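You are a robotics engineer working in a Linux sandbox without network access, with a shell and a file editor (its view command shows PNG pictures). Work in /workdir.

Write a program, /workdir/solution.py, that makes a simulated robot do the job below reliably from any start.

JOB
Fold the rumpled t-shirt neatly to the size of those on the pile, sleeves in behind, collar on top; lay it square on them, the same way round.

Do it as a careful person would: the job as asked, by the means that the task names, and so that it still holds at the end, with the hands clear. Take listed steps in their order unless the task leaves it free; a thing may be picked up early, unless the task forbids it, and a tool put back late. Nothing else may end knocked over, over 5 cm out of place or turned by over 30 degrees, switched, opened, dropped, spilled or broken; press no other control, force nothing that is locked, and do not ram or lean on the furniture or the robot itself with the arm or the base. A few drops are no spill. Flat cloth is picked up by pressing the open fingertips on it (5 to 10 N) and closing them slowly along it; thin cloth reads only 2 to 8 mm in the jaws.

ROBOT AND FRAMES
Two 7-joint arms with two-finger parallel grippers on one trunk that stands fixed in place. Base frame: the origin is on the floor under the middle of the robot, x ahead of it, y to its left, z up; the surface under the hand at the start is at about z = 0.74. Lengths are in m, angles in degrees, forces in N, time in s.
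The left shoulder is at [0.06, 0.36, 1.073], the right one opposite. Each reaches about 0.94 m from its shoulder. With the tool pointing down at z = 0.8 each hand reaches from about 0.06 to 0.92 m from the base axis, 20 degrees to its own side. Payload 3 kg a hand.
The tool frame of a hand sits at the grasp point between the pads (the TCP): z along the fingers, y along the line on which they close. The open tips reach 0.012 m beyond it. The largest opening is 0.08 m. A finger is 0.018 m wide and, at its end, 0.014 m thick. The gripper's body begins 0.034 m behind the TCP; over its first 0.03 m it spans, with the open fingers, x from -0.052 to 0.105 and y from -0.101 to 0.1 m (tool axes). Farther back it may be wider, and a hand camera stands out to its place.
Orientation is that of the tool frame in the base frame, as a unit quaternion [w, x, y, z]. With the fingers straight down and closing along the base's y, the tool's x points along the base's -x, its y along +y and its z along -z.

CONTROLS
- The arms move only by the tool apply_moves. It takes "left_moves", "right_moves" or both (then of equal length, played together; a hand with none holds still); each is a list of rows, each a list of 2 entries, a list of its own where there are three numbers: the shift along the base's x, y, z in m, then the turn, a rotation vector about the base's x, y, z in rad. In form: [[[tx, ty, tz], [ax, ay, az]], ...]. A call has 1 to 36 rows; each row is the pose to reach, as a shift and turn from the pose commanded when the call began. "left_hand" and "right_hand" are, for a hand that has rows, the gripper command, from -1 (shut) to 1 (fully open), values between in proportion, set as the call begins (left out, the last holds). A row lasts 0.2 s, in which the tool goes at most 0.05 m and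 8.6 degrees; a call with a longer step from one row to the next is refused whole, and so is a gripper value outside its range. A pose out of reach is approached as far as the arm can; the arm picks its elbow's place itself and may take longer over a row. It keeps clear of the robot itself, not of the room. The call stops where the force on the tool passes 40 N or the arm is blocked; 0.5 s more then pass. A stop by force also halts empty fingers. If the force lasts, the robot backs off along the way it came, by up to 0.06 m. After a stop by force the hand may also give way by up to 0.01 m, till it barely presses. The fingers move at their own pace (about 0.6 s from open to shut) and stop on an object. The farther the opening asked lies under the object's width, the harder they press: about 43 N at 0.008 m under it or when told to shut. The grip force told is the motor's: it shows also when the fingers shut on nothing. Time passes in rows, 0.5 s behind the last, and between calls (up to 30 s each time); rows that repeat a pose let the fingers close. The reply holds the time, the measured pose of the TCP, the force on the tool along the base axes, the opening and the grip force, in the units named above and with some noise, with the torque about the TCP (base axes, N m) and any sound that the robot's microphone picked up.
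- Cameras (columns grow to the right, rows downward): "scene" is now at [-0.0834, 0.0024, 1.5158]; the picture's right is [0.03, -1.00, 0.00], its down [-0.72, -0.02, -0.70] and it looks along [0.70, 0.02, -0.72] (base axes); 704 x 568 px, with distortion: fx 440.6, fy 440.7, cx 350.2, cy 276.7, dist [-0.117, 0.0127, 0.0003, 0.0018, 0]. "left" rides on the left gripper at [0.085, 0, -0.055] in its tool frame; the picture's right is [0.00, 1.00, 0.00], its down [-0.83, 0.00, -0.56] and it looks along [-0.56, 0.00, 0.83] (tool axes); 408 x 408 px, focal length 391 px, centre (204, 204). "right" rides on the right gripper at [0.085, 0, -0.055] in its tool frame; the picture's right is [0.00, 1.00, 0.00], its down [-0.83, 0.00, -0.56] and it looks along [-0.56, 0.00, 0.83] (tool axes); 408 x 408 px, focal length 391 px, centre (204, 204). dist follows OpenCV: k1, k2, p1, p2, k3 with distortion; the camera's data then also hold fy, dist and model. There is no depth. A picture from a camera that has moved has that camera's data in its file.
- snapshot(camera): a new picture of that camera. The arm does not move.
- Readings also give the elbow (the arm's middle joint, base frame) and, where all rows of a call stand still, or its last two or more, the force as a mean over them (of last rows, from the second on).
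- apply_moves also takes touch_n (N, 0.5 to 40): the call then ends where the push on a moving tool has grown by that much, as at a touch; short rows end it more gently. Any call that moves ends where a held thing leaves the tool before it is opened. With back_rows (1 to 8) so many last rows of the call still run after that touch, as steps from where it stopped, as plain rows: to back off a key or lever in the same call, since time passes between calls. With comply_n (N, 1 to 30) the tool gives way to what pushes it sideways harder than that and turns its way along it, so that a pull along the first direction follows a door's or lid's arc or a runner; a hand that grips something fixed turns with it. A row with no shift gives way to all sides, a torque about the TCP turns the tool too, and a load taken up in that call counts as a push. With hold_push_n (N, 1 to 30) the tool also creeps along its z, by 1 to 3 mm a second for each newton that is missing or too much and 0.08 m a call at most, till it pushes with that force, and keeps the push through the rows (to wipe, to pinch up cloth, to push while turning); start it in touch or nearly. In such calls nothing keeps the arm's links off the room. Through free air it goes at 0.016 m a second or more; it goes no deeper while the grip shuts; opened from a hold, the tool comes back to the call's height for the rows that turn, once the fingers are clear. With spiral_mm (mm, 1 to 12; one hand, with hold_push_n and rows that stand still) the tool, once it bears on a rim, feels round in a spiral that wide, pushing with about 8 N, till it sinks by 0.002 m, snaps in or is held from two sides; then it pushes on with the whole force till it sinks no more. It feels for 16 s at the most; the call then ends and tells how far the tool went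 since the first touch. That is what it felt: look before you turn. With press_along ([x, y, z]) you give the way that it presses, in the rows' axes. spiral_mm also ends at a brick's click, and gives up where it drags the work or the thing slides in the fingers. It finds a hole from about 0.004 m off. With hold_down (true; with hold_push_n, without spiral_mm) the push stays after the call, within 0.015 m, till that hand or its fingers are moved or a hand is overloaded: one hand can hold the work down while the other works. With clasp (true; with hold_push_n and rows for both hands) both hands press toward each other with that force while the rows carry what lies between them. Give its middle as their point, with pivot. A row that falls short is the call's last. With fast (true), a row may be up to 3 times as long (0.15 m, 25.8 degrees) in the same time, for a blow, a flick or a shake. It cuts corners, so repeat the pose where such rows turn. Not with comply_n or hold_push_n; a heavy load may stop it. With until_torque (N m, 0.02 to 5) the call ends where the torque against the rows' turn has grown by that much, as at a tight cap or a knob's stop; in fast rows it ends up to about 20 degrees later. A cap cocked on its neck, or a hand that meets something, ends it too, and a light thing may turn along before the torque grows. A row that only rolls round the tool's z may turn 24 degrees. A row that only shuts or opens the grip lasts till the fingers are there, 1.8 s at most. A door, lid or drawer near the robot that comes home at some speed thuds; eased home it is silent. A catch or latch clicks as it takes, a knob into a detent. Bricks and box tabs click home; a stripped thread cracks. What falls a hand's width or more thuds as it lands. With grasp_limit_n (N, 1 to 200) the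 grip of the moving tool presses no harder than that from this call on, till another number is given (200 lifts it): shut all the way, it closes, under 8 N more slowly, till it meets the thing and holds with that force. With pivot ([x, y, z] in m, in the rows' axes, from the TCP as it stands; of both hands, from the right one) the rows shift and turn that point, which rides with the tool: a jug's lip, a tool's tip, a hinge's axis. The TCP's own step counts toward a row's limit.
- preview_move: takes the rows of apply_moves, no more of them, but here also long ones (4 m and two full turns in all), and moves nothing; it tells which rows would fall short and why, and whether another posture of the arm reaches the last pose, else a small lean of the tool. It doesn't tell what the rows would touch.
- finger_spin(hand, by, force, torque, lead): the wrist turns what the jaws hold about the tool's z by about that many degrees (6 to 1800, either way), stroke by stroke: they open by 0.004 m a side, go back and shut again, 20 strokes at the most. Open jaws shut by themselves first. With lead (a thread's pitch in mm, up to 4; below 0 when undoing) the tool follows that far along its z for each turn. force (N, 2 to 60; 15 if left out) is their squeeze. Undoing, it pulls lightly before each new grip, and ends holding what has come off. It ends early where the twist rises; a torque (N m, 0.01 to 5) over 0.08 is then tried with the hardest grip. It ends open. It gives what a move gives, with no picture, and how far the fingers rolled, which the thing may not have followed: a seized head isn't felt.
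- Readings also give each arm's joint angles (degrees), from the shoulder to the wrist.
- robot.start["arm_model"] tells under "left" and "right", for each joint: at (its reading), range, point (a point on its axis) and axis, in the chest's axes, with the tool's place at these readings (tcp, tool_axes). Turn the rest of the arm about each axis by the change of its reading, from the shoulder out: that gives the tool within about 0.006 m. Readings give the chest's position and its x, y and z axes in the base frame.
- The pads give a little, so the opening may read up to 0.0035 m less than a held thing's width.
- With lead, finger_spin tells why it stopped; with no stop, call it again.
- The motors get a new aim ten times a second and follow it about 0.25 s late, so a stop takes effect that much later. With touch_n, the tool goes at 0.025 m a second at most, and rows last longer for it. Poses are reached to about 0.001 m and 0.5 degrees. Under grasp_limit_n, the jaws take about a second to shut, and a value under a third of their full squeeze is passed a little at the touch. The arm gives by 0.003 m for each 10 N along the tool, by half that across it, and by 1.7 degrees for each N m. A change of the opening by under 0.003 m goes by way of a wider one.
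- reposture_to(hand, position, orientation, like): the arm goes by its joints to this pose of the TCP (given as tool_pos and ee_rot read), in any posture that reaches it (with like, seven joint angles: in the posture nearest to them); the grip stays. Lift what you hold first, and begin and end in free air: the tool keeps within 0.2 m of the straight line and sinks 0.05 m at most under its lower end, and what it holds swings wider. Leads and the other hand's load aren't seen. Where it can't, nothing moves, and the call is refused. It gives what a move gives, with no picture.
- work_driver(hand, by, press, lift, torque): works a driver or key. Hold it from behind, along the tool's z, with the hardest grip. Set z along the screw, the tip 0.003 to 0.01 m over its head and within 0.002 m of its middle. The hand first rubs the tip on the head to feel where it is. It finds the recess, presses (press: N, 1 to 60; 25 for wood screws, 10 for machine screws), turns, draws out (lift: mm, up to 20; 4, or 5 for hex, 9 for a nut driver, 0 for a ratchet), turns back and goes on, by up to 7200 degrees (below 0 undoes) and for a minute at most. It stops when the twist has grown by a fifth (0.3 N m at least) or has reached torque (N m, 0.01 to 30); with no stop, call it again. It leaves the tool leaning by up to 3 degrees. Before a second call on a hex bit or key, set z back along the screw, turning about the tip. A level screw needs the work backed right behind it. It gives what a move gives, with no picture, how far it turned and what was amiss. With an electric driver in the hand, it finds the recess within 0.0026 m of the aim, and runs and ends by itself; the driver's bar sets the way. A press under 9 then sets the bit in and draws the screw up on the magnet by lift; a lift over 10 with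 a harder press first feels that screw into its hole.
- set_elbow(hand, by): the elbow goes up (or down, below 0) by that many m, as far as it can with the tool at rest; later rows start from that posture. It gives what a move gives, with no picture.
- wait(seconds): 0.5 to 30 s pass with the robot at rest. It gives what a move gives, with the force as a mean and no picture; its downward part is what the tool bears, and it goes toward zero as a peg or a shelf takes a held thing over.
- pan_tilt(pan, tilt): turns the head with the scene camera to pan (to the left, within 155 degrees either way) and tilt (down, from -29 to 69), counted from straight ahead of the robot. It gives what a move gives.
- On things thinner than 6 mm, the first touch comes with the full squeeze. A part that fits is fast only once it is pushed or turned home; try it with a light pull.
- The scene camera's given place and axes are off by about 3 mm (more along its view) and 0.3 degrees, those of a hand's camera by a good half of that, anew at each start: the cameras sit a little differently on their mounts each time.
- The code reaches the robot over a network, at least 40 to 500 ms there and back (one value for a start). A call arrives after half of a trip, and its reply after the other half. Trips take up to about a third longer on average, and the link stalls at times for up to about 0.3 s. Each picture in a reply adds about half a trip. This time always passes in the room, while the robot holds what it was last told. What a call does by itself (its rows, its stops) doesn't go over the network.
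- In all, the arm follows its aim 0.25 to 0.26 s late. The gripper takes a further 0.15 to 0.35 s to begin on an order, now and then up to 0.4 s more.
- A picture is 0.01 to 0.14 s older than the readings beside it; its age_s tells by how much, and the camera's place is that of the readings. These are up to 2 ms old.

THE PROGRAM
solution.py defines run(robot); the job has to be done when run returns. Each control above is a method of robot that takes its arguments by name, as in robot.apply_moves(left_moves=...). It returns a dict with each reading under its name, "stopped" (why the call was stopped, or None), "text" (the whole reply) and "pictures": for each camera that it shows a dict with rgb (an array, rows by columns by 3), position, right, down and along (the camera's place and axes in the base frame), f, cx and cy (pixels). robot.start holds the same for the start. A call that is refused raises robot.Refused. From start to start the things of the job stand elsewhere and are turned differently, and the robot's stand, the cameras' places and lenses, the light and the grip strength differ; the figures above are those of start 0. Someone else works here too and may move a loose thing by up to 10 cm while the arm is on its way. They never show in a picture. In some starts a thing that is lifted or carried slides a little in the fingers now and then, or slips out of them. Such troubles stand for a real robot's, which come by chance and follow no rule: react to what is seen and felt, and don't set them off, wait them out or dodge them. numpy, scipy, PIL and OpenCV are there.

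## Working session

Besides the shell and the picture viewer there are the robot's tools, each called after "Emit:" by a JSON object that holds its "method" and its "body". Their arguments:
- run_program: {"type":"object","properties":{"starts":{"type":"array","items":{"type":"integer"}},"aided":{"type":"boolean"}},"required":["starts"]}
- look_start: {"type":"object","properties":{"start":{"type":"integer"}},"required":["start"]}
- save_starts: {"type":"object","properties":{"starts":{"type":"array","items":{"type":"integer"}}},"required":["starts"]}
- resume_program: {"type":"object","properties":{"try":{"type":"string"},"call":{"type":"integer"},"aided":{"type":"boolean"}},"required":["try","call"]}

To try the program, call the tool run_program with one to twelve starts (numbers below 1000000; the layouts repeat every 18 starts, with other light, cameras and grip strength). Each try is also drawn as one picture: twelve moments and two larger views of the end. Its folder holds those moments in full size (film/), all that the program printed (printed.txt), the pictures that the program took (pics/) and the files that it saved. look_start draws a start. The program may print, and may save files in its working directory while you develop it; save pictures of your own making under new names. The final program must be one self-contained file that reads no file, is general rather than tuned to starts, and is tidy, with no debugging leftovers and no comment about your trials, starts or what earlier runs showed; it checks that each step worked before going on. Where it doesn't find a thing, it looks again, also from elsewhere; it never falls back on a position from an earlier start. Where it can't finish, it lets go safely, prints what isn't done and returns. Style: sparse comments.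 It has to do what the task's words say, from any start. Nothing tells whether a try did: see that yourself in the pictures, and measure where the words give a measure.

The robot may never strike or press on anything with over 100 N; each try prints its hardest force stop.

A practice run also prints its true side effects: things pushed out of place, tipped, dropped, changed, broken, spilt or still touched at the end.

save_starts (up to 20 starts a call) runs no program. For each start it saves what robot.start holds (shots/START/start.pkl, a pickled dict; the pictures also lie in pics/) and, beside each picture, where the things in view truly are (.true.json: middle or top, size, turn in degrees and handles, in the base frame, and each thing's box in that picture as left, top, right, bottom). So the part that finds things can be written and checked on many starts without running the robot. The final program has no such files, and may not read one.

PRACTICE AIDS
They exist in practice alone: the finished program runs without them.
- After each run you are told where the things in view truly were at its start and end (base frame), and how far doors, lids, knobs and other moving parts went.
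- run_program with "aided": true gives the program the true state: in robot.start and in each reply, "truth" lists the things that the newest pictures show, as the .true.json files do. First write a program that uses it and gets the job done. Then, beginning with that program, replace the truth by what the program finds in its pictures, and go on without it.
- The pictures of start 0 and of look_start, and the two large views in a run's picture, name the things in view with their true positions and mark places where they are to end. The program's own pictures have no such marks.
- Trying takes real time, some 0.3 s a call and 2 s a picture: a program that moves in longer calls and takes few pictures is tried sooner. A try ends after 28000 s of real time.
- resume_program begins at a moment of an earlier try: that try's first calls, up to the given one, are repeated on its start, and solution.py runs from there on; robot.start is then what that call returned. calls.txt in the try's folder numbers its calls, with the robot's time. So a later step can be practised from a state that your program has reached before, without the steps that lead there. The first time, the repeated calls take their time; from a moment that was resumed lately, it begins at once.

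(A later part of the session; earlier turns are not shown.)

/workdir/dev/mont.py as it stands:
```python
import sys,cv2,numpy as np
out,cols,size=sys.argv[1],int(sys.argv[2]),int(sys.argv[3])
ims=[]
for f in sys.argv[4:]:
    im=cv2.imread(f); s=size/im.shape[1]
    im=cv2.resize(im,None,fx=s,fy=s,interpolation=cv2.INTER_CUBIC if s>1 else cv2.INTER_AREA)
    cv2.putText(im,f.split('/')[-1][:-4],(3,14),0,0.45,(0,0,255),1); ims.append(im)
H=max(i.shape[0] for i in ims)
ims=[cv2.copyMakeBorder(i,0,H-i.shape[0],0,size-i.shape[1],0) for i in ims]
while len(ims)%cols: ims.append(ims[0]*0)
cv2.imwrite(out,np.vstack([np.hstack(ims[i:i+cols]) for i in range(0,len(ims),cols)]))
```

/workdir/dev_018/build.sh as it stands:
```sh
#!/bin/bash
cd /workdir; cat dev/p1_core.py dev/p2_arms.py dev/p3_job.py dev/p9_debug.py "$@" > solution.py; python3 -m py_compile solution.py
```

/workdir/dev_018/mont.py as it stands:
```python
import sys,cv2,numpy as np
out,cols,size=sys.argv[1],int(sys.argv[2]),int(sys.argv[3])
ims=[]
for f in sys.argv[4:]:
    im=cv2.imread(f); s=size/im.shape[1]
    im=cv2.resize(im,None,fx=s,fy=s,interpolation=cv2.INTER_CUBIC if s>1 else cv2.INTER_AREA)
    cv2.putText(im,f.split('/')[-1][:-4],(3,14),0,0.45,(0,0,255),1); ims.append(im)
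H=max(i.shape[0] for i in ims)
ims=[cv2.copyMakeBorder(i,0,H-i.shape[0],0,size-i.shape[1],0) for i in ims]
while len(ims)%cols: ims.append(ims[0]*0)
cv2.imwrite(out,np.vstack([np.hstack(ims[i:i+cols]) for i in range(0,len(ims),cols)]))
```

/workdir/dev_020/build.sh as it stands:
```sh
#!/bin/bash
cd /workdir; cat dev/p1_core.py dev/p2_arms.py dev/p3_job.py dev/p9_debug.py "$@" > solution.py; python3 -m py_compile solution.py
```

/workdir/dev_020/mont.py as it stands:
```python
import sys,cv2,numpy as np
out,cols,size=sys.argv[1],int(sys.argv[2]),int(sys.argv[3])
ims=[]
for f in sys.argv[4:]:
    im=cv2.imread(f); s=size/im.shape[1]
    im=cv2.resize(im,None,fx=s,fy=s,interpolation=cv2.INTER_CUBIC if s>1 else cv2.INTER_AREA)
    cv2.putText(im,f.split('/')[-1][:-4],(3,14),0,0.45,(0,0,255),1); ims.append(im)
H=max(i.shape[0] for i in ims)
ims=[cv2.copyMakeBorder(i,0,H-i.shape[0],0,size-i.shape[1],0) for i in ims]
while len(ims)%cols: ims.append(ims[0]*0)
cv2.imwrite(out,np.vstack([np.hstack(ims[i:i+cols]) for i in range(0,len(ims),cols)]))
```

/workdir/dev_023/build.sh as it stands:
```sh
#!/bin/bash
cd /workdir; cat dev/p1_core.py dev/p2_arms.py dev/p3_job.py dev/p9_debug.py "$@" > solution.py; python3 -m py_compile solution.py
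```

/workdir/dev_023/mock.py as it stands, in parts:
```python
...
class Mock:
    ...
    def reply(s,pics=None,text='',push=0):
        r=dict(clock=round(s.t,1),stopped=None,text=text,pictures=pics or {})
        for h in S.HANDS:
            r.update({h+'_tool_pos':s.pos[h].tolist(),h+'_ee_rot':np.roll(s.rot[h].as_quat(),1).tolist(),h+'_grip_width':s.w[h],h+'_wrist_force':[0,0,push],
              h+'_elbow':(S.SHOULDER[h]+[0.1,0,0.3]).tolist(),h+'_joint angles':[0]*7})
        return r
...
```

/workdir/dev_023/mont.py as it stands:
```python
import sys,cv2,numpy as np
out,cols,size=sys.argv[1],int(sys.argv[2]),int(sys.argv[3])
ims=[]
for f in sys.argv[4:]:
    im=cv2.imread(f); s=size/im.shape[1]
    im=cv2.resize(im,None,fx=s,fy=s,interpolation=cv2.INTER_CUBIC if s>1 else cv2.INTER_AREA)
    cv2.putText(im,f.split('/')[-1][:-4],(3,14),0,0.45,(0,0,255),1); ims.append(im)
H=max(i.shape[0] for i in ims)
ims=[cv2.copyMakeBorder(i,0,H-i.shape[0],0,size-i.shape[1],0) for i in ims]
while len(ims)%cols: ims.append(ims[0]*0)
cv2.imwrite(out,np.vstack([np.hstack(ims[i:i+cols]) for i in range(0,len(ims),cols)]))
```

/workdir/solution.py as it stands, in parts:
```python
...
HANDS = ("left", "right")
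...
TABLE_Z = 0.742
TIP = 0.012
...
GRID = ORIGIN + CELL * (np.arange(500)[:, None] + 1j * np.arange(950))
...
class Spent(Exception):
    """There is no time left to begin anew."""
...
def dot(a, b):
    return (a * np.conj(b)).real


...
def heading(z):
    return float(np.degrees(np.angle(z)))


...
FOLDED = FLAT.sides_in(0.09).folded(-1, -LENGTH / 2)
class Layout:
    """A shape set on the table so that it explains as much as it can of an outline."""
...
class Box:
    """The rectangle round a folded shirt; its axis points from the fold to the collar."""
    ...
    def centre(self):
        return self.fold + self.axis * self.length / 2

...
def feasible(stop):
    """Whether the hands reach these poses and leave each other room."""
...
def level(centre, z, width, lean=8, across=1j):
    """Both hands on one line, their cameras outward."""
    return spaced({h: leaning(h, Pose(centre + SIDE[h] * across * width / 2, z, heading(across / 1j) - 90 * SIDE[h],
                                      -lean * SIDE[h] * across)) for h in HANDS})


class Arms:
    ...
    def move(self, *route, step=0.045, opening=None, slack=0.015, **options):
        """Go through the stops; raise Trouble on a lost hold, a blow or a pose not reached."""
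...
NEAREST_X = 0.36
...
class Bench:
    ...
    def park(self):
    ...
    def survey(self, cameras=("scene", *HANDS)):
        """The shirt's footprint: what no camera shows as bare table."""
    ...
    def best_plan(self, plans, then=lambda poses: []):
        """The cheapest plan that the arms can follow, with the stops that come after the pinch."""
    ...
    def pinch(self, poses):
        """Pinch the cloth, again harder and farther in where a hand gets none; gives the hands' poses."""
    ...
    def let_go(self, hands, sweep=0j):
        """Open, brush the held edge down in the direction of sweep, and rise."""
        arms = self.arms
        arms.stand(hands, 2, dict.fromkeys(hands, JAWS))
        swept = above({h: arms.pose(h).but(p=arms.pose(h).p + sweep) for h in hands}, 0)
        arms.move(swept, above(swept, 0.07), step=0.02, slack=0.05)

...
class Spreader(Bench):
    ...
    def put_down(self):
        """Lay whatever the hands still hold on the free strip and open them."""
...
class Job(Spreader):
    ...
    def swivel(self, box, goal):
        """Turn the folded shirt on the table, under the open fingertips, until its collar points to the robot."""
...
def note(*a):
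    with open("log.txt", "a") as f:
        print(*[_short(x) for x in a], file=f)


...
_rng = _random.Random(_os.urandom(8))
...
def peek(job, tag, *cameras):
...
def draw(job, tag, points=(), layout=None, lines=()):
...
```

View /tmp/m.png

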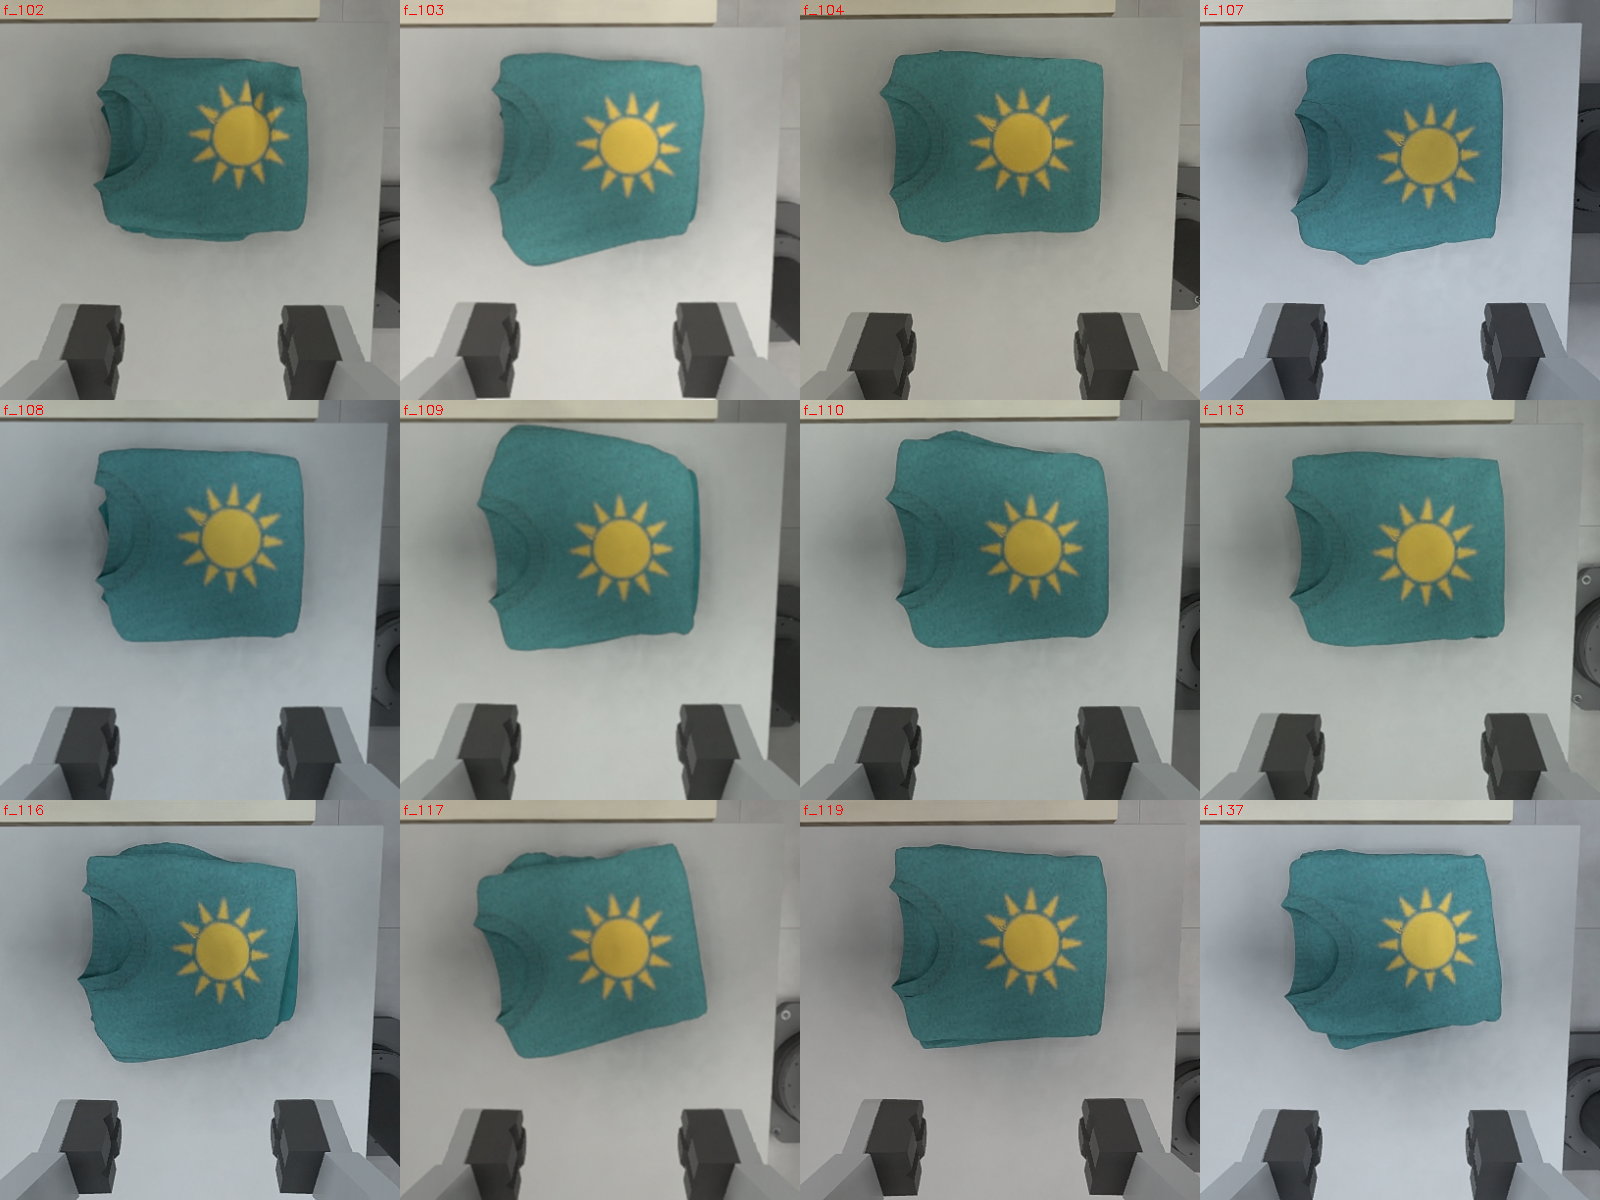

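```bash
cd /workdir; cp solution.py /workdir/dev_023/solution_debug.py; cat > dev/x5.py <<'E'


def _profile(self, box):
    z = (GRID[self.shirt] - box.fold) / box.axis
    out = []
    for lo, hi in ((0.015, 0.05), (0.08, 0.12), (0.13, 0.19)):
        part = z.imag[(z.real > lo) & (z.real < hi)]
        a, b = np.percentile(part, (1, 99))
        out.append(round(1000 * (b - a)))
    return out


def _deliver(self, layout):
    box = Box(layout)
    drop, turned = box.length - 0.012, dot(box.axis, -self.pile.axis) > 0.9
    if not turned:
        return self.swivel(box, complex(max(self.edge + 0.15, NEAREST_X + 0.1), max(min(0, self.middle + 0.05), self.pile.centre.imag + 0.325)))
    todo = [(0.036, 0), (0.018, 24), (0.036, 20)]
    _rng.shuffle(todo)
    note("PROFILE", _profile(self, box), box.length)
    try:
        for inset, toe in todo + [(0.018, 0)]:
            across, drop = -1j * box.axis, box.length - 0.012
            width = min(box.width, 0.188) - 2 * inset
            lean = np.degrees(np.arcsin((0.227 - width) / 0.4))
            poses = level(box.fold + 0.004 * box.axis, TABLE_Z + TIP, width, lean, across)
            if not self.best_plan([dict(cost=0, poses=poses)]):
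                note("NOPLAN", inset, feasible(poses))
                continue
            held = self.pinch(poses)
            grip = [self.arms.now[h + "_grip_width"] for h in HANDS]
            fold, width = (held["left"].p + held["right"].p) / 2, abs(held["left"].p - held["right"].p) + 0.003
            lift = [level(fold + 0.6 * box.axis * drop * (1 - np.cos(a)), held["left"].z + drop * np.sin(a), width, lean + toe, across)
                    for a in np.radians((20, 45, 70, 90))]
            lift.append(level(fold + 0.6 * box.axis * drop, TABLE_Z + drop + 0.075, width, lean + toe))
            self.arms.move(*lift, step=0.04, slack=0.03)
            peek(self, f"hang_{inset}_{toe}")
            rest = complex(max(self.edge + 0.15, NEAREST_X + 0.1) + 0.1, fold.imag)
            path = [(0.8, drop + 0.045, 1), (1, drop + 0.045, 1), (1, drop + 0.045, 1), (1, drop + 0.005, 1), (0.75, 0.75 * drop + 0.008, 1),
                    (0.5, 0.5 * drop + 0.01, 1), (0.25, 0.25 * drop + 0.02, 1), (0, 0.034, 0)]
            self.arms.move(*[level(rest - s * (drop + 0.01), TABLE_Z + z, width, lean + k * toe) for s, z, k in path], step=0.035, slack=0.02)
            self.let_go(HANDS, 0.025)
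            self.park()
            self.survey()
            layout = Layout(self.shirt, FOLDED, -1 + 0j)
            draw(self, f"after_{inset}_{toe}", [], layout)
            box = Box(layout)
            note("PROFILE", _profile(self, box), box.length, inset, toe, grip, heading(-box.axis))
    except Trouble as why:
        note("TROUBLE", why)
        self.put_down()
    raise Spent("experiment")


Job.deliver = _deliver
TIME_LIMIT = 420
E
dev/build.sh dev/x5.py; time python3 dev/mock.py 1 3 2>&1 | cut -c1-900; grep -E "PROFILE|NOPLAN" /tmp/mock/3/log.txt
```

```text
Not done: experiment.
3 STEP edge 1.434 0.308 0.45 | lay_away (0.8+0.146j) 0.45 | STEP crease 0.024 | lay_toward (0.41+0.146j) (0.867+0.146j) 0.337 | STEP turn 1 0.268 [[left,(0.664+0.335j),-89.771,0j],[right,(0.743+0.042j),90.229,(-0.028+7j)]] | STEP turn 2 2.425 [[left,(0.583+0.343j),0.353,(-20-0.123j)],[right,(0.424+0.343j),0.353,(7+0.043j)]] | STEP swivel -90.399 [[right,(0.503+0.026j),90.342]]
PROFILE [191,192,192] 0.229
PROFILE [190,192,192] 0.226 0.036 20 [0.003,0.003] -0.292
PROFILE [190,192,192] 0.226 0.018 24 [0.003,0.003] -0.437
PROFILE [190,192,190] 0.223 0.036 0 [0.003,0.003] 0.05
PROFILE [190,192,192] 0.221 0.018 0 [0.003,0.003] -0.26
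real	0m29.926s
user	0m28.266s
sys	0m1.977s
```

Emit:
{"method": "run_program", "body": {"starts": [109,103,116,110,127,111,112,114,105,106,118,108]}}

```text
start 109: the program ran to its end; ended at 401 s after 221 calls; force stops 0; side effects: none; picture: runs/024_start109/film.png
truly, at the start (base frame, m): teal t-shirt middle [0.593, -0.026, 0.762]; folded teal t-shirt middle [0.515, -0.33, 0.771], turned -89.0 degrees; folded teal t-shirt middle [0.525, -0.326, 0.75], turned -91.0 degrees; capacitor block middle [0.53, -0.541, 0.766], turned -90.0 degrees; diode block middle [0.595, -0.541, 0.76], turned 90.0 degrees; yellow lamp block middle [0.66, -0.541, 0.763], turned -90.0 degrees; power resistor block middle [0.465, -0.541, 0.762], turned -90.0 degrees; switch block middle [0.625, 0.405, 0.749], turned -90.0 degrees; power resistor block middle [0.725, -0.541, 0.762], turned -90.0 degrees; saddle clip middle [0.685, 0.405, 0.749], turned -90.0 degrees; dimmer block middle [0.595, -0.593, 0.764], turned -90.0 degrees; toggle block middle [0.53, -0.593, 0.765], turned 90.0 degrees; buzzer block middle [0.66, -0.593, 0.762], turned -90.0 degrees; diode block middle [0.465, -0.593, 0.76], turned -90.0 degrees; bulb block middle [0.725, -0.593, 0.766], turned 90.0 degrees; buggy motor middle [0.755, 0.432, 0.747], turned 180.0 degrees
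truly, at the end (base frame, m): teal t-shirt middle [0.472, 0.004, 0.753]; folded teal t-shirt middle [0.515, -0.33, 0.771], turned -89.0 degrees; folded teal t-shirt middle [0.525, -0.326, 0.75], turned -91.0 degrees; switch block middle [0.625, 0.405, 0.749], turned -90.0 degrees; saddle clip middle [0.685, 0.405, 0.749], turned -90.0 degrees
Not done: experiment.

start 103: the program ran to its end; ended at 381 s after 241 calls; force stops 0; side effects: none; picture: runs/024_start103/film.png
truly, at the start (base frame, m): teal t-shirt middle [0.582, -0.068, 0.762]; folded teal t-shirt middle [0.515, -0.379, 0.771], turned -89.0 degrees; folded teal t-shirt middle [0.525, -0.375, 0.75], turned -91.0 degrees; switch block middle [0.625, 0.355, 0.749], turned -90.0 degrees; saddle clip middle [0.685, 0.355, 0.749], turned -90.0 degrees; power resistor block middle [0.465, -0.591, 0.762], turned -90.0 degrees; capacitor block middle [0.53, -0.591, 0.766], turned -90.0 degrees; buggy motor middle [0.755, 0.382, 0.747], turned -180.0 degrees; diode block middle [0.595, -0.591, 0.76], turned 90.0 degrees; pusher propeller middle [0.835, 0.34, 0.746], turned -90.0 degrees
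truly, at the end (base frame, m): teal t-shirt middle [0.479, 0.006, 0.754]; folded teal t-shirt middle [0.515, -0.379, 0.771], turned -89.0 degrees; folded teal t-shirt middle [0.525, -0.375, 0.75], turned -91.0 degrees; switch block middle [0.625, 0.355, 0.749], turned -90.0 degrees; saddle clip middle [0.685, 0.355, 0.749], turned -90.0 degrees
Not done: experiment.

start 116: the program ran to its end; ended at 288 s after 183 calls; force stops 0; side effects: none; picture: runs/024_start116/film.png
truly, at the start (base frame, m): teal t-shirt middle [0.59, -0.116, 0.762]; folded teal t-shirt middle [0.515, -0.43, 0.771], turned -89.0 degrees; folded teal t-shirt middle [0.525, -0.426, 0.75], turned -91.0 degrees; power resistor block middle [0.465, -0.641, 0.762], turned -90.0 degrees; capacitor block middle [0.53, -0.641, 0.766], turned -90.0 degrees; saddle clip middle [0.685, 0.305, 0.749], turned -90.0 degrees; switch block middle [0.625, 0.305, 0.749], turned -90.0 degrees; diode block middle [0.595, -0.641, 0.76], turned 90.0 degrees; buggy motor middle [0.755, 0.332, 0.747], turned 180.0 degrees; pusher propeller middle [0.835, 0.29, 0.746], turned -90.0 degrees; diode block middle [0.465, -0.693, 0.76], turned -90.0 degrees
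truly, at the end (base frame, m): teal t-shirt middle [0.481, -0.001, 0.754]; folded teal t-shirt middle [0.515, -0.43, 0.771], turned -89.0 degrees; folded teal t-shirt middle [0.525, -0.426, 0.75], turned -91.0 degrees; switch block middle [0.625, 0.305, 0.749], turned -90.0 degrees; saddle clip middle [0.685, 0.305, 0.749], turned -90.0 degrees
Not done: experiment.

start 110: the program ran to its end; ended at 314 s after 191 calls; force stops 0; side effects: none; picture: runs/024_start110/film.png
truly, at the start (base frame, m): teal t-shirt middle [0.675, -0.026, 0.762]; folded teal t-shirt middle [0.615, -0.279, 0.771], turned -89.0 degrees; folded teal t-shirt middle [0.625, -0.275, 0.75], turned -91.0 degrees; switch block middle [0.725, 0.455, 0.749], turned -90.0 degrees; saddle clip middle [0.785, 0.455, 0.749], turned -90.0 degrees; power resistor block middle [0.565, -0.491, 0.762], turned -90.0 degrees; capacitor block middle [0.63, -0.491, 0.766], turned -90.0 degrees; diode block middle [0.565, -0.543, 0.76], turned -90.0 degrees; buggy motor middle [0.855, 0.482, 0.747], turned -180.0 degrees
truly, at the end (base frame, m): teal t-shirt middle [0.56, 0.062, 0.751]; folded teal t-shirt middle [0.615, -0.279, 0.771], turned -89.0 degrees; folded teal t-shirt middle [0.625, -0.275, 0.75], turned -91.0 degrees; switch block middle [0.725, 0.455, 0.749], turned -90.0 degrees; saddle clip middle [0.785, 0.455, 0.749], turned -90.0 degrees
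Not done: experiment.

start 127: the program ran to its end; ended at 387 s after 217 calls; force stops 0; side effects: none; picture: runs/024_start127/film.png
truly, at the start (base frame, m): teal t-shirt middle [0.593, -0.026, 0.762]; folded teal t-shirt middle [0.515, -0.329, 0.771], turned -89.0 degrees; folded teal t-shirt middle [0.525, -0.325, 0.75], turned -91.0 degrees; diode block middle [0.595, -0.541, 0.76], turned 90.0 degrees; capacitor block middle [0.53, -0.541, 0.766], turned -90.0 degrees; yellow lamp block middle [0.66, -0.541, 0.763], turned -90.0 degrees; power resistor block middle [0.465, -0.541, 0.762], turned -90.0 degrees; power resistor block middle [0.725, -0.541, 0.762], turned -90.0 degrees; dimmer block middle [0.595, -0.593, 0.764], turned -90.0 degrees; toggle block middle [0.53, -0.593, 0.765], turned 90.0 degrees; buzzer block middle [0.66, -0.593, 0.762], turned -90.0 degrees; diode block middle [0.465, -0.593, 0.76], turned -90.0 degrees; bulb block middle [0.725, -0.593, 0.766], turned 90.0 degrees; switch block middle [0.625, 0.405, 0.749], turned -90.0 degrees; saddle clip middle [0.685, 0.405, 0.749], turned -90.0 degrees
truly, at the end (base frame, m): teal t-shirt middle [0.469, 0.005, 0.753]; folded teal t-shirt middle [0.515, -0.329, 0.771], turned -89.0 degrees; folded teal t-shirt middle [0.525, -0.325, 0.75], turned -91.0 degrees; switch block middle [0.625, 0.405, 0.749], turned -90.0 degrees; saddle clip middle [0.685, 0.405, 0.749], turned -90.0 degrees
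Not done: experiment.

start 111: the program ran to its end; ended at 332 s after 194 calls; force stops 0; side effects: none; picture: runs/024_start111/film.png
truly, at the start (base frame, m): teal t-shirt middle [0.649, 0.061, 0.762]; folded teal t-shirt middle [0.565, -0.229, 0.771], turned -89.0 degrees; folded teal t-shirt middle [0.575, -0.225, 0.75], turned -91.0 degrees; capacitor block middle [0.58, -0.441, 0.766], turned -90.0 degrees; diode block middle [0.645, -0.441, 0.76], turned 90.0 degrees; yellow lamp block middle [0.71, -0.441, 0.763], turned -90.0 degrees; power resistor block middle [0.515, -0.441, 0.762], turned -90.0 degrees; power resistor block middle [0.775, -0.441, 0.762], turned -90.0 degrees; dimmer block middle [0.645, -0.493, 0.764], turned -90.0 degrees; toggle block middle [0.58, -0.493, 0.765], turned 90.0 degrees; buzzer block middle [0.71, -0.493, 0.762], turned -90.0 degrees; diode block middle [0.515, -0.493, 0.76], turned -90.0 degrees; bulb block middle [0.775, -0.493, 0.766], turned 90.0 degrees; switch block middle [0.675, 0.505, 0.749], turned -90.0 degrees
truly, at the end (base frame, m): teal t-shirt middle [0.508, 0.099, 0.753]; folded teal t-shirt middle [0.565, -0.229, 0.771], turned -89.0 degrees; folded teal t-shirt middle [0.575, -0.225, 0.75], turned -91.0 degrees; switch block middle [0.675, 0.505, 0.749], turned -90.0 degrees; saddle clip middle [0.735, 0.505, 0.749], turned -90.0 degrees
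Not done: experiment.

start 112: the program ran to its end; ended at 395 s after 222 calls; force stops 0; side effects: none; picture: runs/024_start112/film.png
truly, at the start (base frame, m): teal t-shirt middle [0.58, -0.037, 0.762]; folded teal t-shirt middle [0.565, -0.279, 0.771], turned -89.0 degrees; folded teal t-shirt middle [0.575, -0.275, 0.75], turned -91.0 degrees; capacitor block middle [0.58, -0.491, 0.766], turned -90.0 degrees; diode block middle [0.645, -0.491, 0.76], turned 90.0 degrees; power resistor block middle [0.515, -0.491, 0.762], turned -90.0 degrees; yellow lamp block middle [0.71, -0.491, 0.763], turned -90.0 degrees; power resistor block middle [0.775, -0.491, 0.762], turned -90.0 degrees; switch block middle [0.675, 0.455, 0.749], turned -90.0 degrees; dimmer block middle [0.645, -0.543, 0.764], turned -90.0 degrees; toggle block middle [0.58, -0.543, 0.765], turned 90.0 degrees; diode block middle [0.515, -0.543, 0.76], turned -90.0 degrees; buzzer block middle [0.71, -0.543, 0.762], turned -90.0 degrees; saddle clip middle [0.735, 0.455, 0.749], turned -90.0 degrees; bulb block middle [0.775, -0.543, 0.766], turned 90.0 degrees
truly, at the end (base frame, m): teal t-shirt middle [0.516, 0.056, 0.752]; folded teal t-shirt middle [0.565, -0.279, 0.771], turned -89.0 degrees; folded teal t-shirt middle [0.575, -0.275, 0.75], turned -91.0 degrees; switch block middle [0.675, 0.455, 0.749], turned -90.0 degrees; saddle clip middle [0.735, 0.455, 0.749], turned -90.0 degrees
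Not done: experiment.

start 114: the program ran to its end; ended at 423 s after 216 calls; force stops 0; side effects: none; picture: runs/024_start114/film.png
truly, at the start (base frame, m): teal t-shirt middle [0.531, -0.027, 0.762]; folded teal t-shirt middle [0.465, -0.33, 0.771], turned -89.0 degrees; folded teal t-shirt middle [0.475, -0.325, 0.75], turned -91.0 degrees; saddle clip middle [0.635, 0.405, 0.749], turned -90.0 degrees; switch block middle [0.575, 0.405, 0.749], turned -90.0 degrees; capacitor block middle [0.48, -0.541, 0.766], turned -90.0 degrees; diode block middle [0.545, -0.541, 0.76], turned 90.0 degrees; power resistor block middle [0.415, -0.541, 0.762], turned -90.0 degrees; yellow lamp block middle [0.61, -0.541, 0.763], turned -90.0 degrees; buggy motor middle [0.705, 0.432, 0.747], turned -180.0 degrees; pusher propeller middle [0.785, 0.39, 0.746], turned -90.0 degrees; dimmer block middle [0.545, -0.593, 0.764], turned -90.0 degrees; toggle block middle [0.48, -0.593, 0.765], turned 90.0 degrees; power resistor block middle [0.675, -0.541, 0.762], turned -90.0 degrees; diode block middle [0.415, -0.593, 0.76], turned -90.0 degrees; buzzer block middle [0.61, -0.593, 0.762], turned -90.0 degrees
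truly, at the end (base frame, m): teal t-shirt middle [0.468, 0.001, 0.752]; folded teal t-shirt middle [0.465, -0.33, 0.771], turned -89.0 degrees; folded teal t-shirt middle [0.475, -0.325, 0.75], turned -91.0 degrees; switch block middle [0.575, 0.405, 0.749], turned -90.0 degrees; saddle clip middle [0.635, 0.405, 0.749], turned -90.0 degrees
Not done: experiment.

start 105: the program ran to its end; ended at 330 s after 200 calls; force stops 0; side effects: none; picture: runs/024_start105/film.png
truly, at the start (base frame, m): teal t-shirt middle [0.671, 0.046, 0.762]; folded teal t-shirt middle [0.615, -0.279, 0.771], turned -89.0 degrees; folded teal t-shirt middle [0.625, -0.275, 0.75], turned -91.0 degrees; power resistor block middle [0.565, -0.491, 0.762], turned -90.0 degrees; capacitor block middle [0.63, -0.491, 0.766], turned -90.0 degrees; diode block middle [0.695, -0.491, 0.76], turned 90.0 degrees; diode block middle [0.565, -0.543, 0.76], turned -90.0 degrees; toggle block middle [0.63, -0.543, 0.765], turned 90.0 degrees; yellow lamp block middle [0.76, -0.491, 0.763], turned -90.0 degrees; dimmer block middle [0.695, -0.543, 0.764], turned -90.0 degrees; switch block middle [0.725, 0.455, 0.749], turned -90.0 degrees; saddle clip middle [0.785, 0.455, 0.749], turned -90.0 degrees; buzzer block middle [0.76, -0.543, 0.762], turned -90.0 degrees; power resistor block middle [0.825, -0.491, 0.762], turned -90.0 degrees; bulb block middle [0.825, -0.543, 0.766], turned 90.0 degrees; buggy motor middle [0.855, 0.482, 0.747], turned -180.0 degrees
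truly, at the end (base frame, m): teal t-shirt middle [0.556, 0.051, 0.754]; folded teal t-shirt middle [0.615, -0.279, 0.771], turned -89.0 degrees; folded teal t-shirt middle [0.625, -0.275, 0.75], turned -91.0 degrees; switch block middle [0.725, 0.455, 0.749], turned -90.0 degrees; saddle clip middle [0.785, 0.455, 0.749], turned -90.0 degrees
Not done: experiment.

start 106: the program ran to its end; ended at 354 s after 195 calls; force stops 0; side effects: none; picture: runs/024_start106/film.png
truly, at the start (base frame, m): teal t-shirt middle [0.577, 0.061, 0.762]; folded teal t-shirt middle [0.565, -0.229, 0.771], turned -89.0 degrees; folded teal t-shirt middle [0.575, -0.225, 0.75], turned -91.0 degrees; capacitor block middle [0.58, -0.441, 0.766], turned -90.0 degrees; diode block middle [0.645, -0.441, 0.76], turned 90.0 degrees; power resistor block middle [0.515, -0.441, 0.762], turned -90.0 degrees; yellow lamp block middle [0.71, -0.441, 0.763], turned -90.0 degrees; switch block middle [0.675, 0.505, 0.749], turned -90.0 degrees; power resistor block middle [0.775, -0.441, 0.762], turned -90.0 degrees; toggle block middle [0.58, -0.493, 0.765], turned 90.0 degrees; dimmer block middle [0.645, -0.493, 0.764], turned -90.0 degrees
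truly, at the end (base frame, m): teal t-shirt middle [0.504, 0.099, 0.752]; folded teal t-shirt middle [0.565, -0.229, 0.771], turned -89.0 degrees; folded teal t-shirt middle [0.575, -0.225, 0.75], turned -91.0 degrees; switch block middle [0.675, 0.505, 0.749], turned -90.0 degrees; saddle clip middle [0.735, 0.505, 0.749], turned -90.0 degrees
Not done: experiment.

start 118: the program ran to its end; ended at 459 s after 264 calls; force stops 0; side effects: none; picture: runs/024_start118/film.png
truly, at the start (base frame, m): teal t-shirt middle [0.459, -0.016, 0.762]; saddle clip middle [0.635, 0.405, 0.749], turned -90.0 degrees; folded teal t-shirt middle [0.465, -0.33, 0.771], turned -89.0 degrees; switch block middle [0.575, 0.405, 0.749], turned -90.0 degrees; buggy motor middle [0.705, 0.432, 0.747], turned -180.0 degrees; pusher propeller middle [0.785, 0.39, 0.746], turned -90.0 degrees; folded teal t-shirt middle [0.475, -0.325, 0.75], turned -91.0 degrees; yellow lamp block middle [0.61, -0.541, 0.763], turned -90.0 degrees; diode block middle [0.545, -0.541, 0.76], turned 90.0 degrees; power resistor block middle [0.675, -0.541, 0.762], turned -90.0 degrees; capacitor block middle [0.48, -0.541, 0.766], turned -90.0 degrees; buzzer block middle [0.61, -0.593, 0.762], turned -90.0 degrees; dimmer block middle [0.545, -0.593, 0.764], turned -90.0 degrees; roof panel middle [0.785, 0.512, 0.754], turned -90.0 degrees; power resistor block middle [0.415, -0.541, 0.762], turned -90.0 degrees; bulb block middle [0.675, -0.593, 0.766], turned 90.0 degrees
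truly, at the end (base frame, m): teal t-shirt middle [0.468, 0.005, 0.753]; folded teal t-shirt middle [0.465, -0.33, 0.771], turned -89.0 degrees; folded teal t-shirt middle [0.475, -0.325, 0.75], turned -91.0 degrees; switch block middle [0.575, 0.405, 0.749], turned -90.0 degrees; saddle clip middle [0.635, 0.405, 0.749], turned -90.0 degrees
Not done: experiment.

start 108: the program ran to its end; ended at 349 s after 216 calls; force stops 0; side effects: none; picture: runs/024_start108/film.png
truly, at the start (base frame, m): teal t-shirt middle [0.662, -0.037, 0.762]; folded teal t-shirt middle [0.615, -0.329, 0.771], turned -89.0 degrees; folded teal t-shirt middle [0.625, -0.325, 0.75], turned -91.0 degrees; power resistor block middle [0.565, -0.541, 0.762], turned -90.0 degrees; capacitor block middle [0.63, -0.541, 0.766], turned -90.0 degrees; switch block middle [0.725, 0.405, 0.749], turned -90.0 degrees; diode block middle [0.565, -0.593, 0.76], turned -90.0 degrees; diode block middle [0.695, -0.541, 0.76], turned 90.0 degrees; saddle clip middle [0.785, 0.405, 0.749], turned -90.0 degrees; toggle block middle [0.63, -0.593, 0.765], turned 90.0 degrees
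truly, at the end (base frame, m): teal t-shirt middle [0.55, 0.01, 0.752]; folded teal t-shirt middle [0.615, -0.329, 0.771], turned -89.0 degrees; folded teal t-shirt middle [0.625, -0.325, 0.75], turned -91.0 degrees; switch block middle [0.725, 0.405, 0.749], turned -90.0 degrees; saddle clip middle [0.785, 0.405, 0.749], turned -90.0 degrees
Not done: experiment.
```

```bash
cd /workdir; for d in runs/024_start*; do echo "== ${d##*start} $(grep -hE '^STEP' $d/log.txt | awk '{printf "%s ", $2}')"; grep -hE "^PROFILE|^TROUBLE|^REPINCH|^NOPLAN" $d/log.txt | cut -c1-120 | sed 's/PROFILE //'; done
```

```text
== 103 ends ends edge edge crease turn turn swivel 
REPINCH [left] [0.761]
TROUBLE the trailing tip is out of reach 
[186,190,186] 0.212
[178,186,204] 0.211 0.018 24 [0.003,0.005] 1.455
[178,200,244] 0.208 0.036 0 [0.003,0.005] 1.826
[179,211,231] 0.21 0.036 20 [0.003,0.004] 2.839
TROUBLE an edge of the folded shirt does not show
== 105 ends edge crease turn turn swivel 
REPINCH [left] [0.762]
[180,181,180] 0.213
[172,188,204] 0.214 0.036 0 [0.005,0.002] -1.43
[177,193,207] 0.215 0.018 24 [0.003,0.002] -3.621
[168,186,216] 0.211 0.036 20 [0.004,0.002] 0.525
[169,211,247] 0.219 0.018 0 [0.004,0.002] -5.173
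== 106 ends edge crease turn turn swivel 
[185,187,184] 0.215
[188,196,205] 0.221 0.036 0 [0.004,0.006] -2.138
[188,202,210] 0.223 0.018 24 [0.003,0.006] 3.228
[183,200,210] 0.226 0.036 20 [0.004,0.005] -0.068
[188,212,221] 0.227 0.018 0 [0.004,0.003] 5.207
== 108 ends edge edge crease turn turn swivel 
[181,181,179] 0.209
[176,190,209] 0.215 0.018 24 [0.004,0.006] 2.683
[175,212,241] 0.213 0.036 0 [0.004,0.006] -1.429
[177,222,244] 0.213 0.036 20 [0.004,0.006] 1.809
TROUBLE an edge of the folded shirt does not show
== 109 ends ends edge crease turn turn swivel 
[180,184,184] 0.218
[182,200,218] 0.211 0.018 24 [0.003,0.006] 2.315
[178,195,217] 0.219 0.036 20 [0.003,0.006] -1.146
[181,216,233] 0.21 0.036 0 [0.003,0.006] 3.564
[183,225,239] 0.213 0.018 0 [0.002,0.006] 2.917
== 110 ends edge crease turn turn swivel 
[178,184,188] 0.222
[184,208,238] 0.219 0.018 24 [0.002,0.006] 0.74
[182,221,240] 0.222 0.036 0 [0.003,0.005] 2.234
[179,226,234] 0.221 0.036 20 [0.003,0.005] 2.126
TROUBLE an edge of the folded shirt does not show
== 111 ends edge crease turn turn swivel 
[180,181,183] 0.213
[176,182,190] 0.209 0.018 24 [0.007,0.006] -0.511
[171,178,185] 0.208 0.036 0 [0.006,0.005] -1.365
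[170,178,186] 0.209 0.036 20 [0.006,0.006] -0.909
[176,197,212] 0.209 0.018 0 [0.002,0.006] 6.68
== 112 ends edge edge crease turn turn swivel 
[182,188,189] 0.214
[180,186,202] 0.226 0.036 20 [0.004,0.003] -3.43
[174,191,207] 0.232 0.018 24 [0.003,0.003] 3.643
[176,202,241] 0.225 0.036 0 [0.003,0.003] -6.326
REPINCH [right] [0.756]
TROUBLE the fingertips met nothing
== 114 ends edge edge crease turn turn swivel 
[182,186,184] 0.215
[178,180,180] 0.218 0.036 20 [0.005,0.005] -0.852
[176,179,190] 0.219 0.018 24 [0.005,0.006] -1.546
[175,186,211] 0.211 0.036 0 [0.003,0.005] 2.924
[175,212,247] 0.218 0.018 0 [0.002,0.004] 6.299
== 116 ends edge crease turn turn swivel 
[187,192,189] 0.215
[184,190,210] 0.213 0.036 0 [0.004,0.005] -0.77
[182,180,193] 0.216 0.036 20 [0.004,0.006] -7.187
REPINCH [left] [0.76]
TROUBLE an edge of the folded shirt does not show
== 118 ends ends edge edge edge crease turn turn swivel 
[180,182,182] 0.218
[176,185,202] 0.216 0.036 0 [0.006,0.004] 1.745
[177,178,194] 0.213 0.036 20 [0.005,0.004] 4.739
[178,187,208] 0.223 0.018 24 [0.004,0.003] 3.652
[181,223,259] 0.221 0.018 0 [0.002,0.003] 7.315
== 127 ends edge edge crease turn turn swivel 
[176,183,184] 0.216
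[175,185,200] 0.217 0.018 24 [0.005,0.005] 1.773
[171,188,202] 0.215 0.036 20 [0.006,0.004] 4.182
[175,211,243] 0.221 0.036 0 [0.006,0.003] -3.944
[181,221,262] 0.213 0.018 0 [0.004,0.004] -2.714
```

```bash
cd /workdir; fs=""; for s in 112 114 116 118 111 127; do d=runs/024_start$s; fs="$fs $(ls $d/d*hang_0.036_20_scene.png) $(ls $d/d*after_0.036_20.png)"; done; python3 - $fs <<'E'
import sys,cv2,numpy as np
ims=[]
for f in sys.argv[1:]:
    im=cv2.imread(f)
    if 'after' in f:
        m=(im[:,:,2]==255)&(im[:,:,1]==0); ys,xs=np.nonzero(m); cy,cx=int(ys.mean()),int(xs.mean()); im=cv2.copyMakeBorder(im,90,90,90,90,0)[cy:cy+180,cx:cx+180]
    else: im=im[15:255,50:290]
    im=cv2.resize(im,(380,380),interpolation=cv2.INTER_CUBIC); cv2.putText(im,f.split('start')[1][:22],(3,14),0,0.5,(0,0,255),1); ims.append(im)
cv2.imwrite('/tmp/m.png',np.vstack([np.hstack(ims[i:i+4]) for i in range(0,12,4)]))
E
```

```text
(no output)
```

View /tmp/m.png

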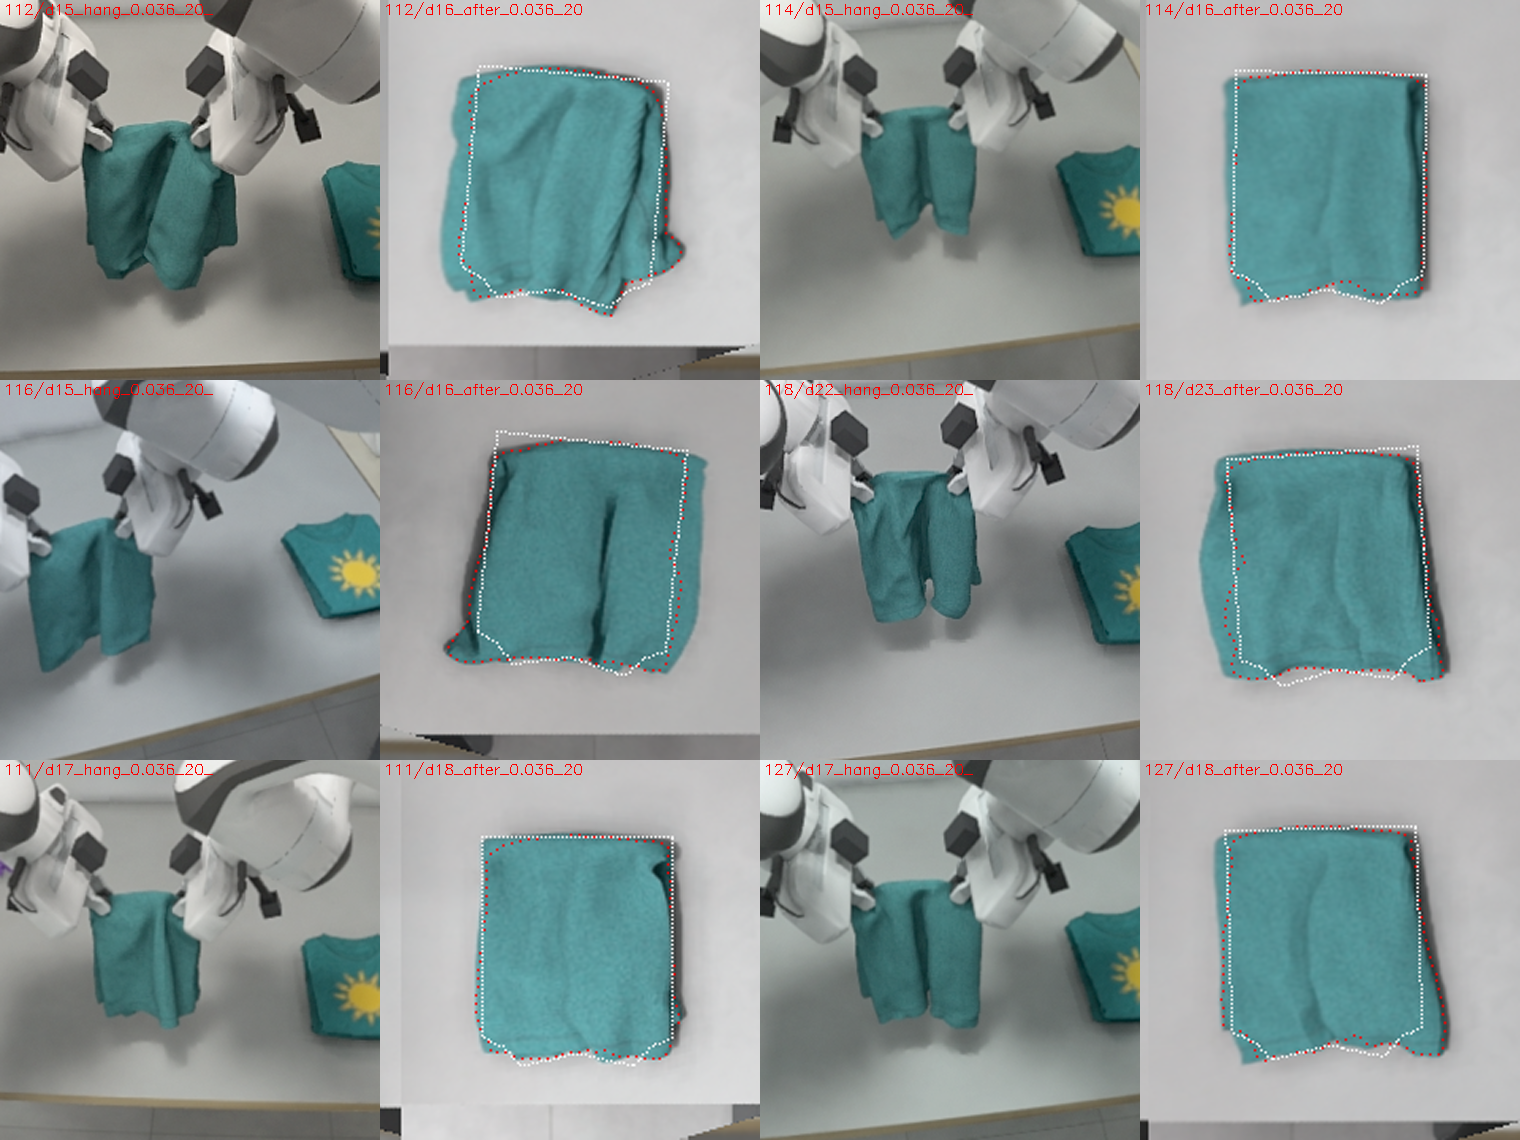

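```bash
cd /workdir; cat > /tmp/g.py <<'E'
import glob,re,sys
rows=[]
for f in sorted(sum([glob.glob(f'runs/{r}_start*/log.txt') for r in sys.argv[1:]],[])):
    L=open(f).read().splitlines(); g=None
    for i,l in enumerate(L):
        if l.startswith('STEP carry'):
            ws=[]
            for m in L[i+1:i+40]:
                w=re.findall(r'w=([\d.]+)',m); z=re.findall(r'[lr]:\[[^,]+, [^,]+, ([\d.]+)\]',m)
                if len(w)==2 and max(map(float,w))<20: ws.append((w,z))
                elif ws and len(w)==2: break
            g=ws; lean=re.findall(r',\(?([-\d.+]+j)\)?\]',l)
        if l.startswith('FINAL') and g:
            sp=re.search(r'\[([^\]]+)\]',l).group(1).split(',')
            print(f.split('/')[1],'z',g[0][1],'grip L,R',g[0][0],g[-1][0],'spare L,R',sp[3],sp[1],'turn',l.split()[3],'h',l.split()[1],lean); g=None
E
python3 /tmp/g.py 018 023
```

```text
Traceback (most recent call last):
  File "/tmp/g.py", line 14, in <module>
    sp=re.search(r'\[([^\]]+)\]',l).group(1).split(',')
       ^^^^^^^^^^^^^^^^^^^^^^^^^^^^^^^^^^
AttributeError: 'NoneType' object has no attribute 'group'
```

```bash
cd /workdir; python3 /tmp/g.py 023; grep -h FINAL runs/018*/log.txt | head -3; for d in runs/024_start*; do grep -hE "^PROFILE" $d/log.txt | cut -c1-120 | sed 's/PROFILE //' | sed -n 2p; done; fs=""; for s in 109 104 103 108; do fs="$fs $(ls runs/023_start$s/d*package_left.png | sed -n 2p) $(ls runs/023_start$s/d*laid*.png | sed -n 1p)"; done; python3 dev/mont.py /tmp/m.png 4 400 $fs
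```

```text
023_start102 z ['0.764', '0.758'] grip L,R ['7.2', '3.4'] ['6.2', '3.4'] spare L,R 0.002 0.003 turn -4.305 h 0.035 ['-0.257-13.998j', '0.257+13.998j']
023_start103 z ['0.762', '0.763'] grip L,R ['2.6', '5.1'] ['2.2', '5.1'] spare L,R 0.021 0.01 turn -5.382 h 0.032 ['0.458-6.985j', '-0.915+13.97j']
023_start104 z ['0.763', '0.762'] grip L,R ['4.0', '5.3'] ['4.0', '5.6'] spare L,R 0.003 0.003 turn -2.367 h 0.033 ['0.121-13.999j', '-0.121+13.999j']
023_start107 z ['0.762', '0.761'] grip L,R ['3.1', '5.5'] ['3.1', '5.4'] spare L,R 0.019 0.004 turn -1.933 h 0.031 ['0.146-6.998j', '-0.293+13.997j']
023_start108 z ['0.762', '0.762'] grip L,R ['6.1', '5.7'] ['5.0', '5.4'] spare L,R 0.003 0.009 turn -4.129 h 0.032 ['0.336-6.992j', '-0.672+13.984j']
023_start109 z ['0.761', '0.762'] grip L,R ['3.9', '5.6'] ['3.2', '5.3'] spare L,R 0.022 0.019 turn -8.076 h 0.026 ['0.375-6.99j', '-0.75+13.98j']
023_start109 z ['0.761', '0.762'] grip L,R ['3.2', '4.6'] ['3.4', '4.5'] spare L,R 0.028 0.025 turn -1.977 h 0.022 ['-0.121-6.999j', '0.242+13.998j']
023_start109 z ['0.76', '0.762'] grip L,R ['3.3', '4.6'] ['3.3', '4.2'] spare L,R 0.023 0.017 turn -3.315 h 0.026 ['0.071-7j', '-0.142+13.999j']
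023_start109 z ['0.762', '0.762'] grip L,R ['4.7', '2.1'] ['4.2', '2.1'] spare L,R 0.012 0.032 turn 0.345 h 0.025 ['0.416-6.988j', '-0.831+13.975j']
023_start110 z ['0.764', '0.762'] grip L,R ['4.2', '4.0'] ['3.5', '3.9'] spare L,R 0.009 0.023 turn -0.813 h 0.028 ['0.423-6.987j', '-0.847+13.974j']
023_start113 z ['0.762', '0.763'] grip L,R ['4.1', '5.5'] ['4.0', '5.2'] spare L,R 0.002 0.01 turn -2.726 h 0.032 ['0.409-6.988j', '-0.818+13.976j']
023_start116 z ['0.761', '0.761'] grip L,R ['1.9', '4.6'] ['1.8', '4.0'] spare L,R 0.019 0.018 turn -5.969 h 0.035 ['-0.177-6.998j', '0.354+13.996j']
023_start117 z ['0.762', '0.763'] grip L,R ['3.1', '6.4'] ['3.0', '6.4'] spare L,R 0.018 0.022 turn -12.016 h 0.024 ['-0.82-13.976j', '0.82+13.976j']
023_start117 z ['0.761', '0.762'] grip L,R ['4.7', '5.7'] ['3.8', '5.2'] spare L,R 0.009 0.012 turn 3.571 h 0.029 ['0.563-6.977j', '-1.125+13.955j']
023_start119 z ['0.762', '0.763'] grip L,R ['4.3', '4.5'] ['3.7', '4.3'] spare L,R 0.007 0.019 turn -4.516 h 0.026 ['0.28-6.994j', '-0.56+13.989j']
023_start137 z ['0.762', '0.763'] grip L,R ['6.3', '3.1'] ['5.9', '2.9'] spare L,R 0.012 0.036 turn -5.986 h 0.024 ['0.102-6.999j', '-0.205+13.998j']
023_start137 z ['0.761', '0.763'] grip L,R ['5.3', '4.4'] ['5.4', '4.6'] spare L,R 0.005 0.016 turn -1.3 h 0.029 ['1.39-13.931j', '-1.39+13.931j']
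FINAL 0.033 (-0.004-0.006j) (-0.114-0.108j) (0.095+0.09j) 0.0 0.788
FINAL 0.032 (0.005-0.009j) (-0.111-0.1j) (0.097+0.093j) 0.0 0.885
FINAL 0.03 (-0.004-0.002j) (-0.115-0.109j) (0.097+0.091j) 0.0 0.86
[178,186,204] 0.211 0.018 24 [0.003,0.005] 1.455
[172,188,204] 0.214 0.036 0 [0.005,0.002] -1.43
[188,196,205] 0.221 0.036 0 [0.004,0.006] -2.138
[176,190,209] 0.215 0.018 24 [0.004,0.006] 2.683
[182,200,218] 0.211 0.018 24 [0.003,0.006] 2.315
[184,208,238] 0.219 0.018 24 [0.002,0.006] 0.74
[176,182,190] 0.209 0.018 24 [0.007,0.006] -0.511
[180,186,202] 0.226 0.036 20 [0.004,0.003] -3.43
[178,180,180] 0.218 0.036 20 [0.005,0.005] -0.852
[184,190,210] 0.213 0.036 0 [0.004,0.005] -0.77
[176,185,202] 0.216 0.036 0 [0.006,0.004] 1.745
[175,185,200] 0.217 0.018 24 [0.005,0.005] 1.773
```

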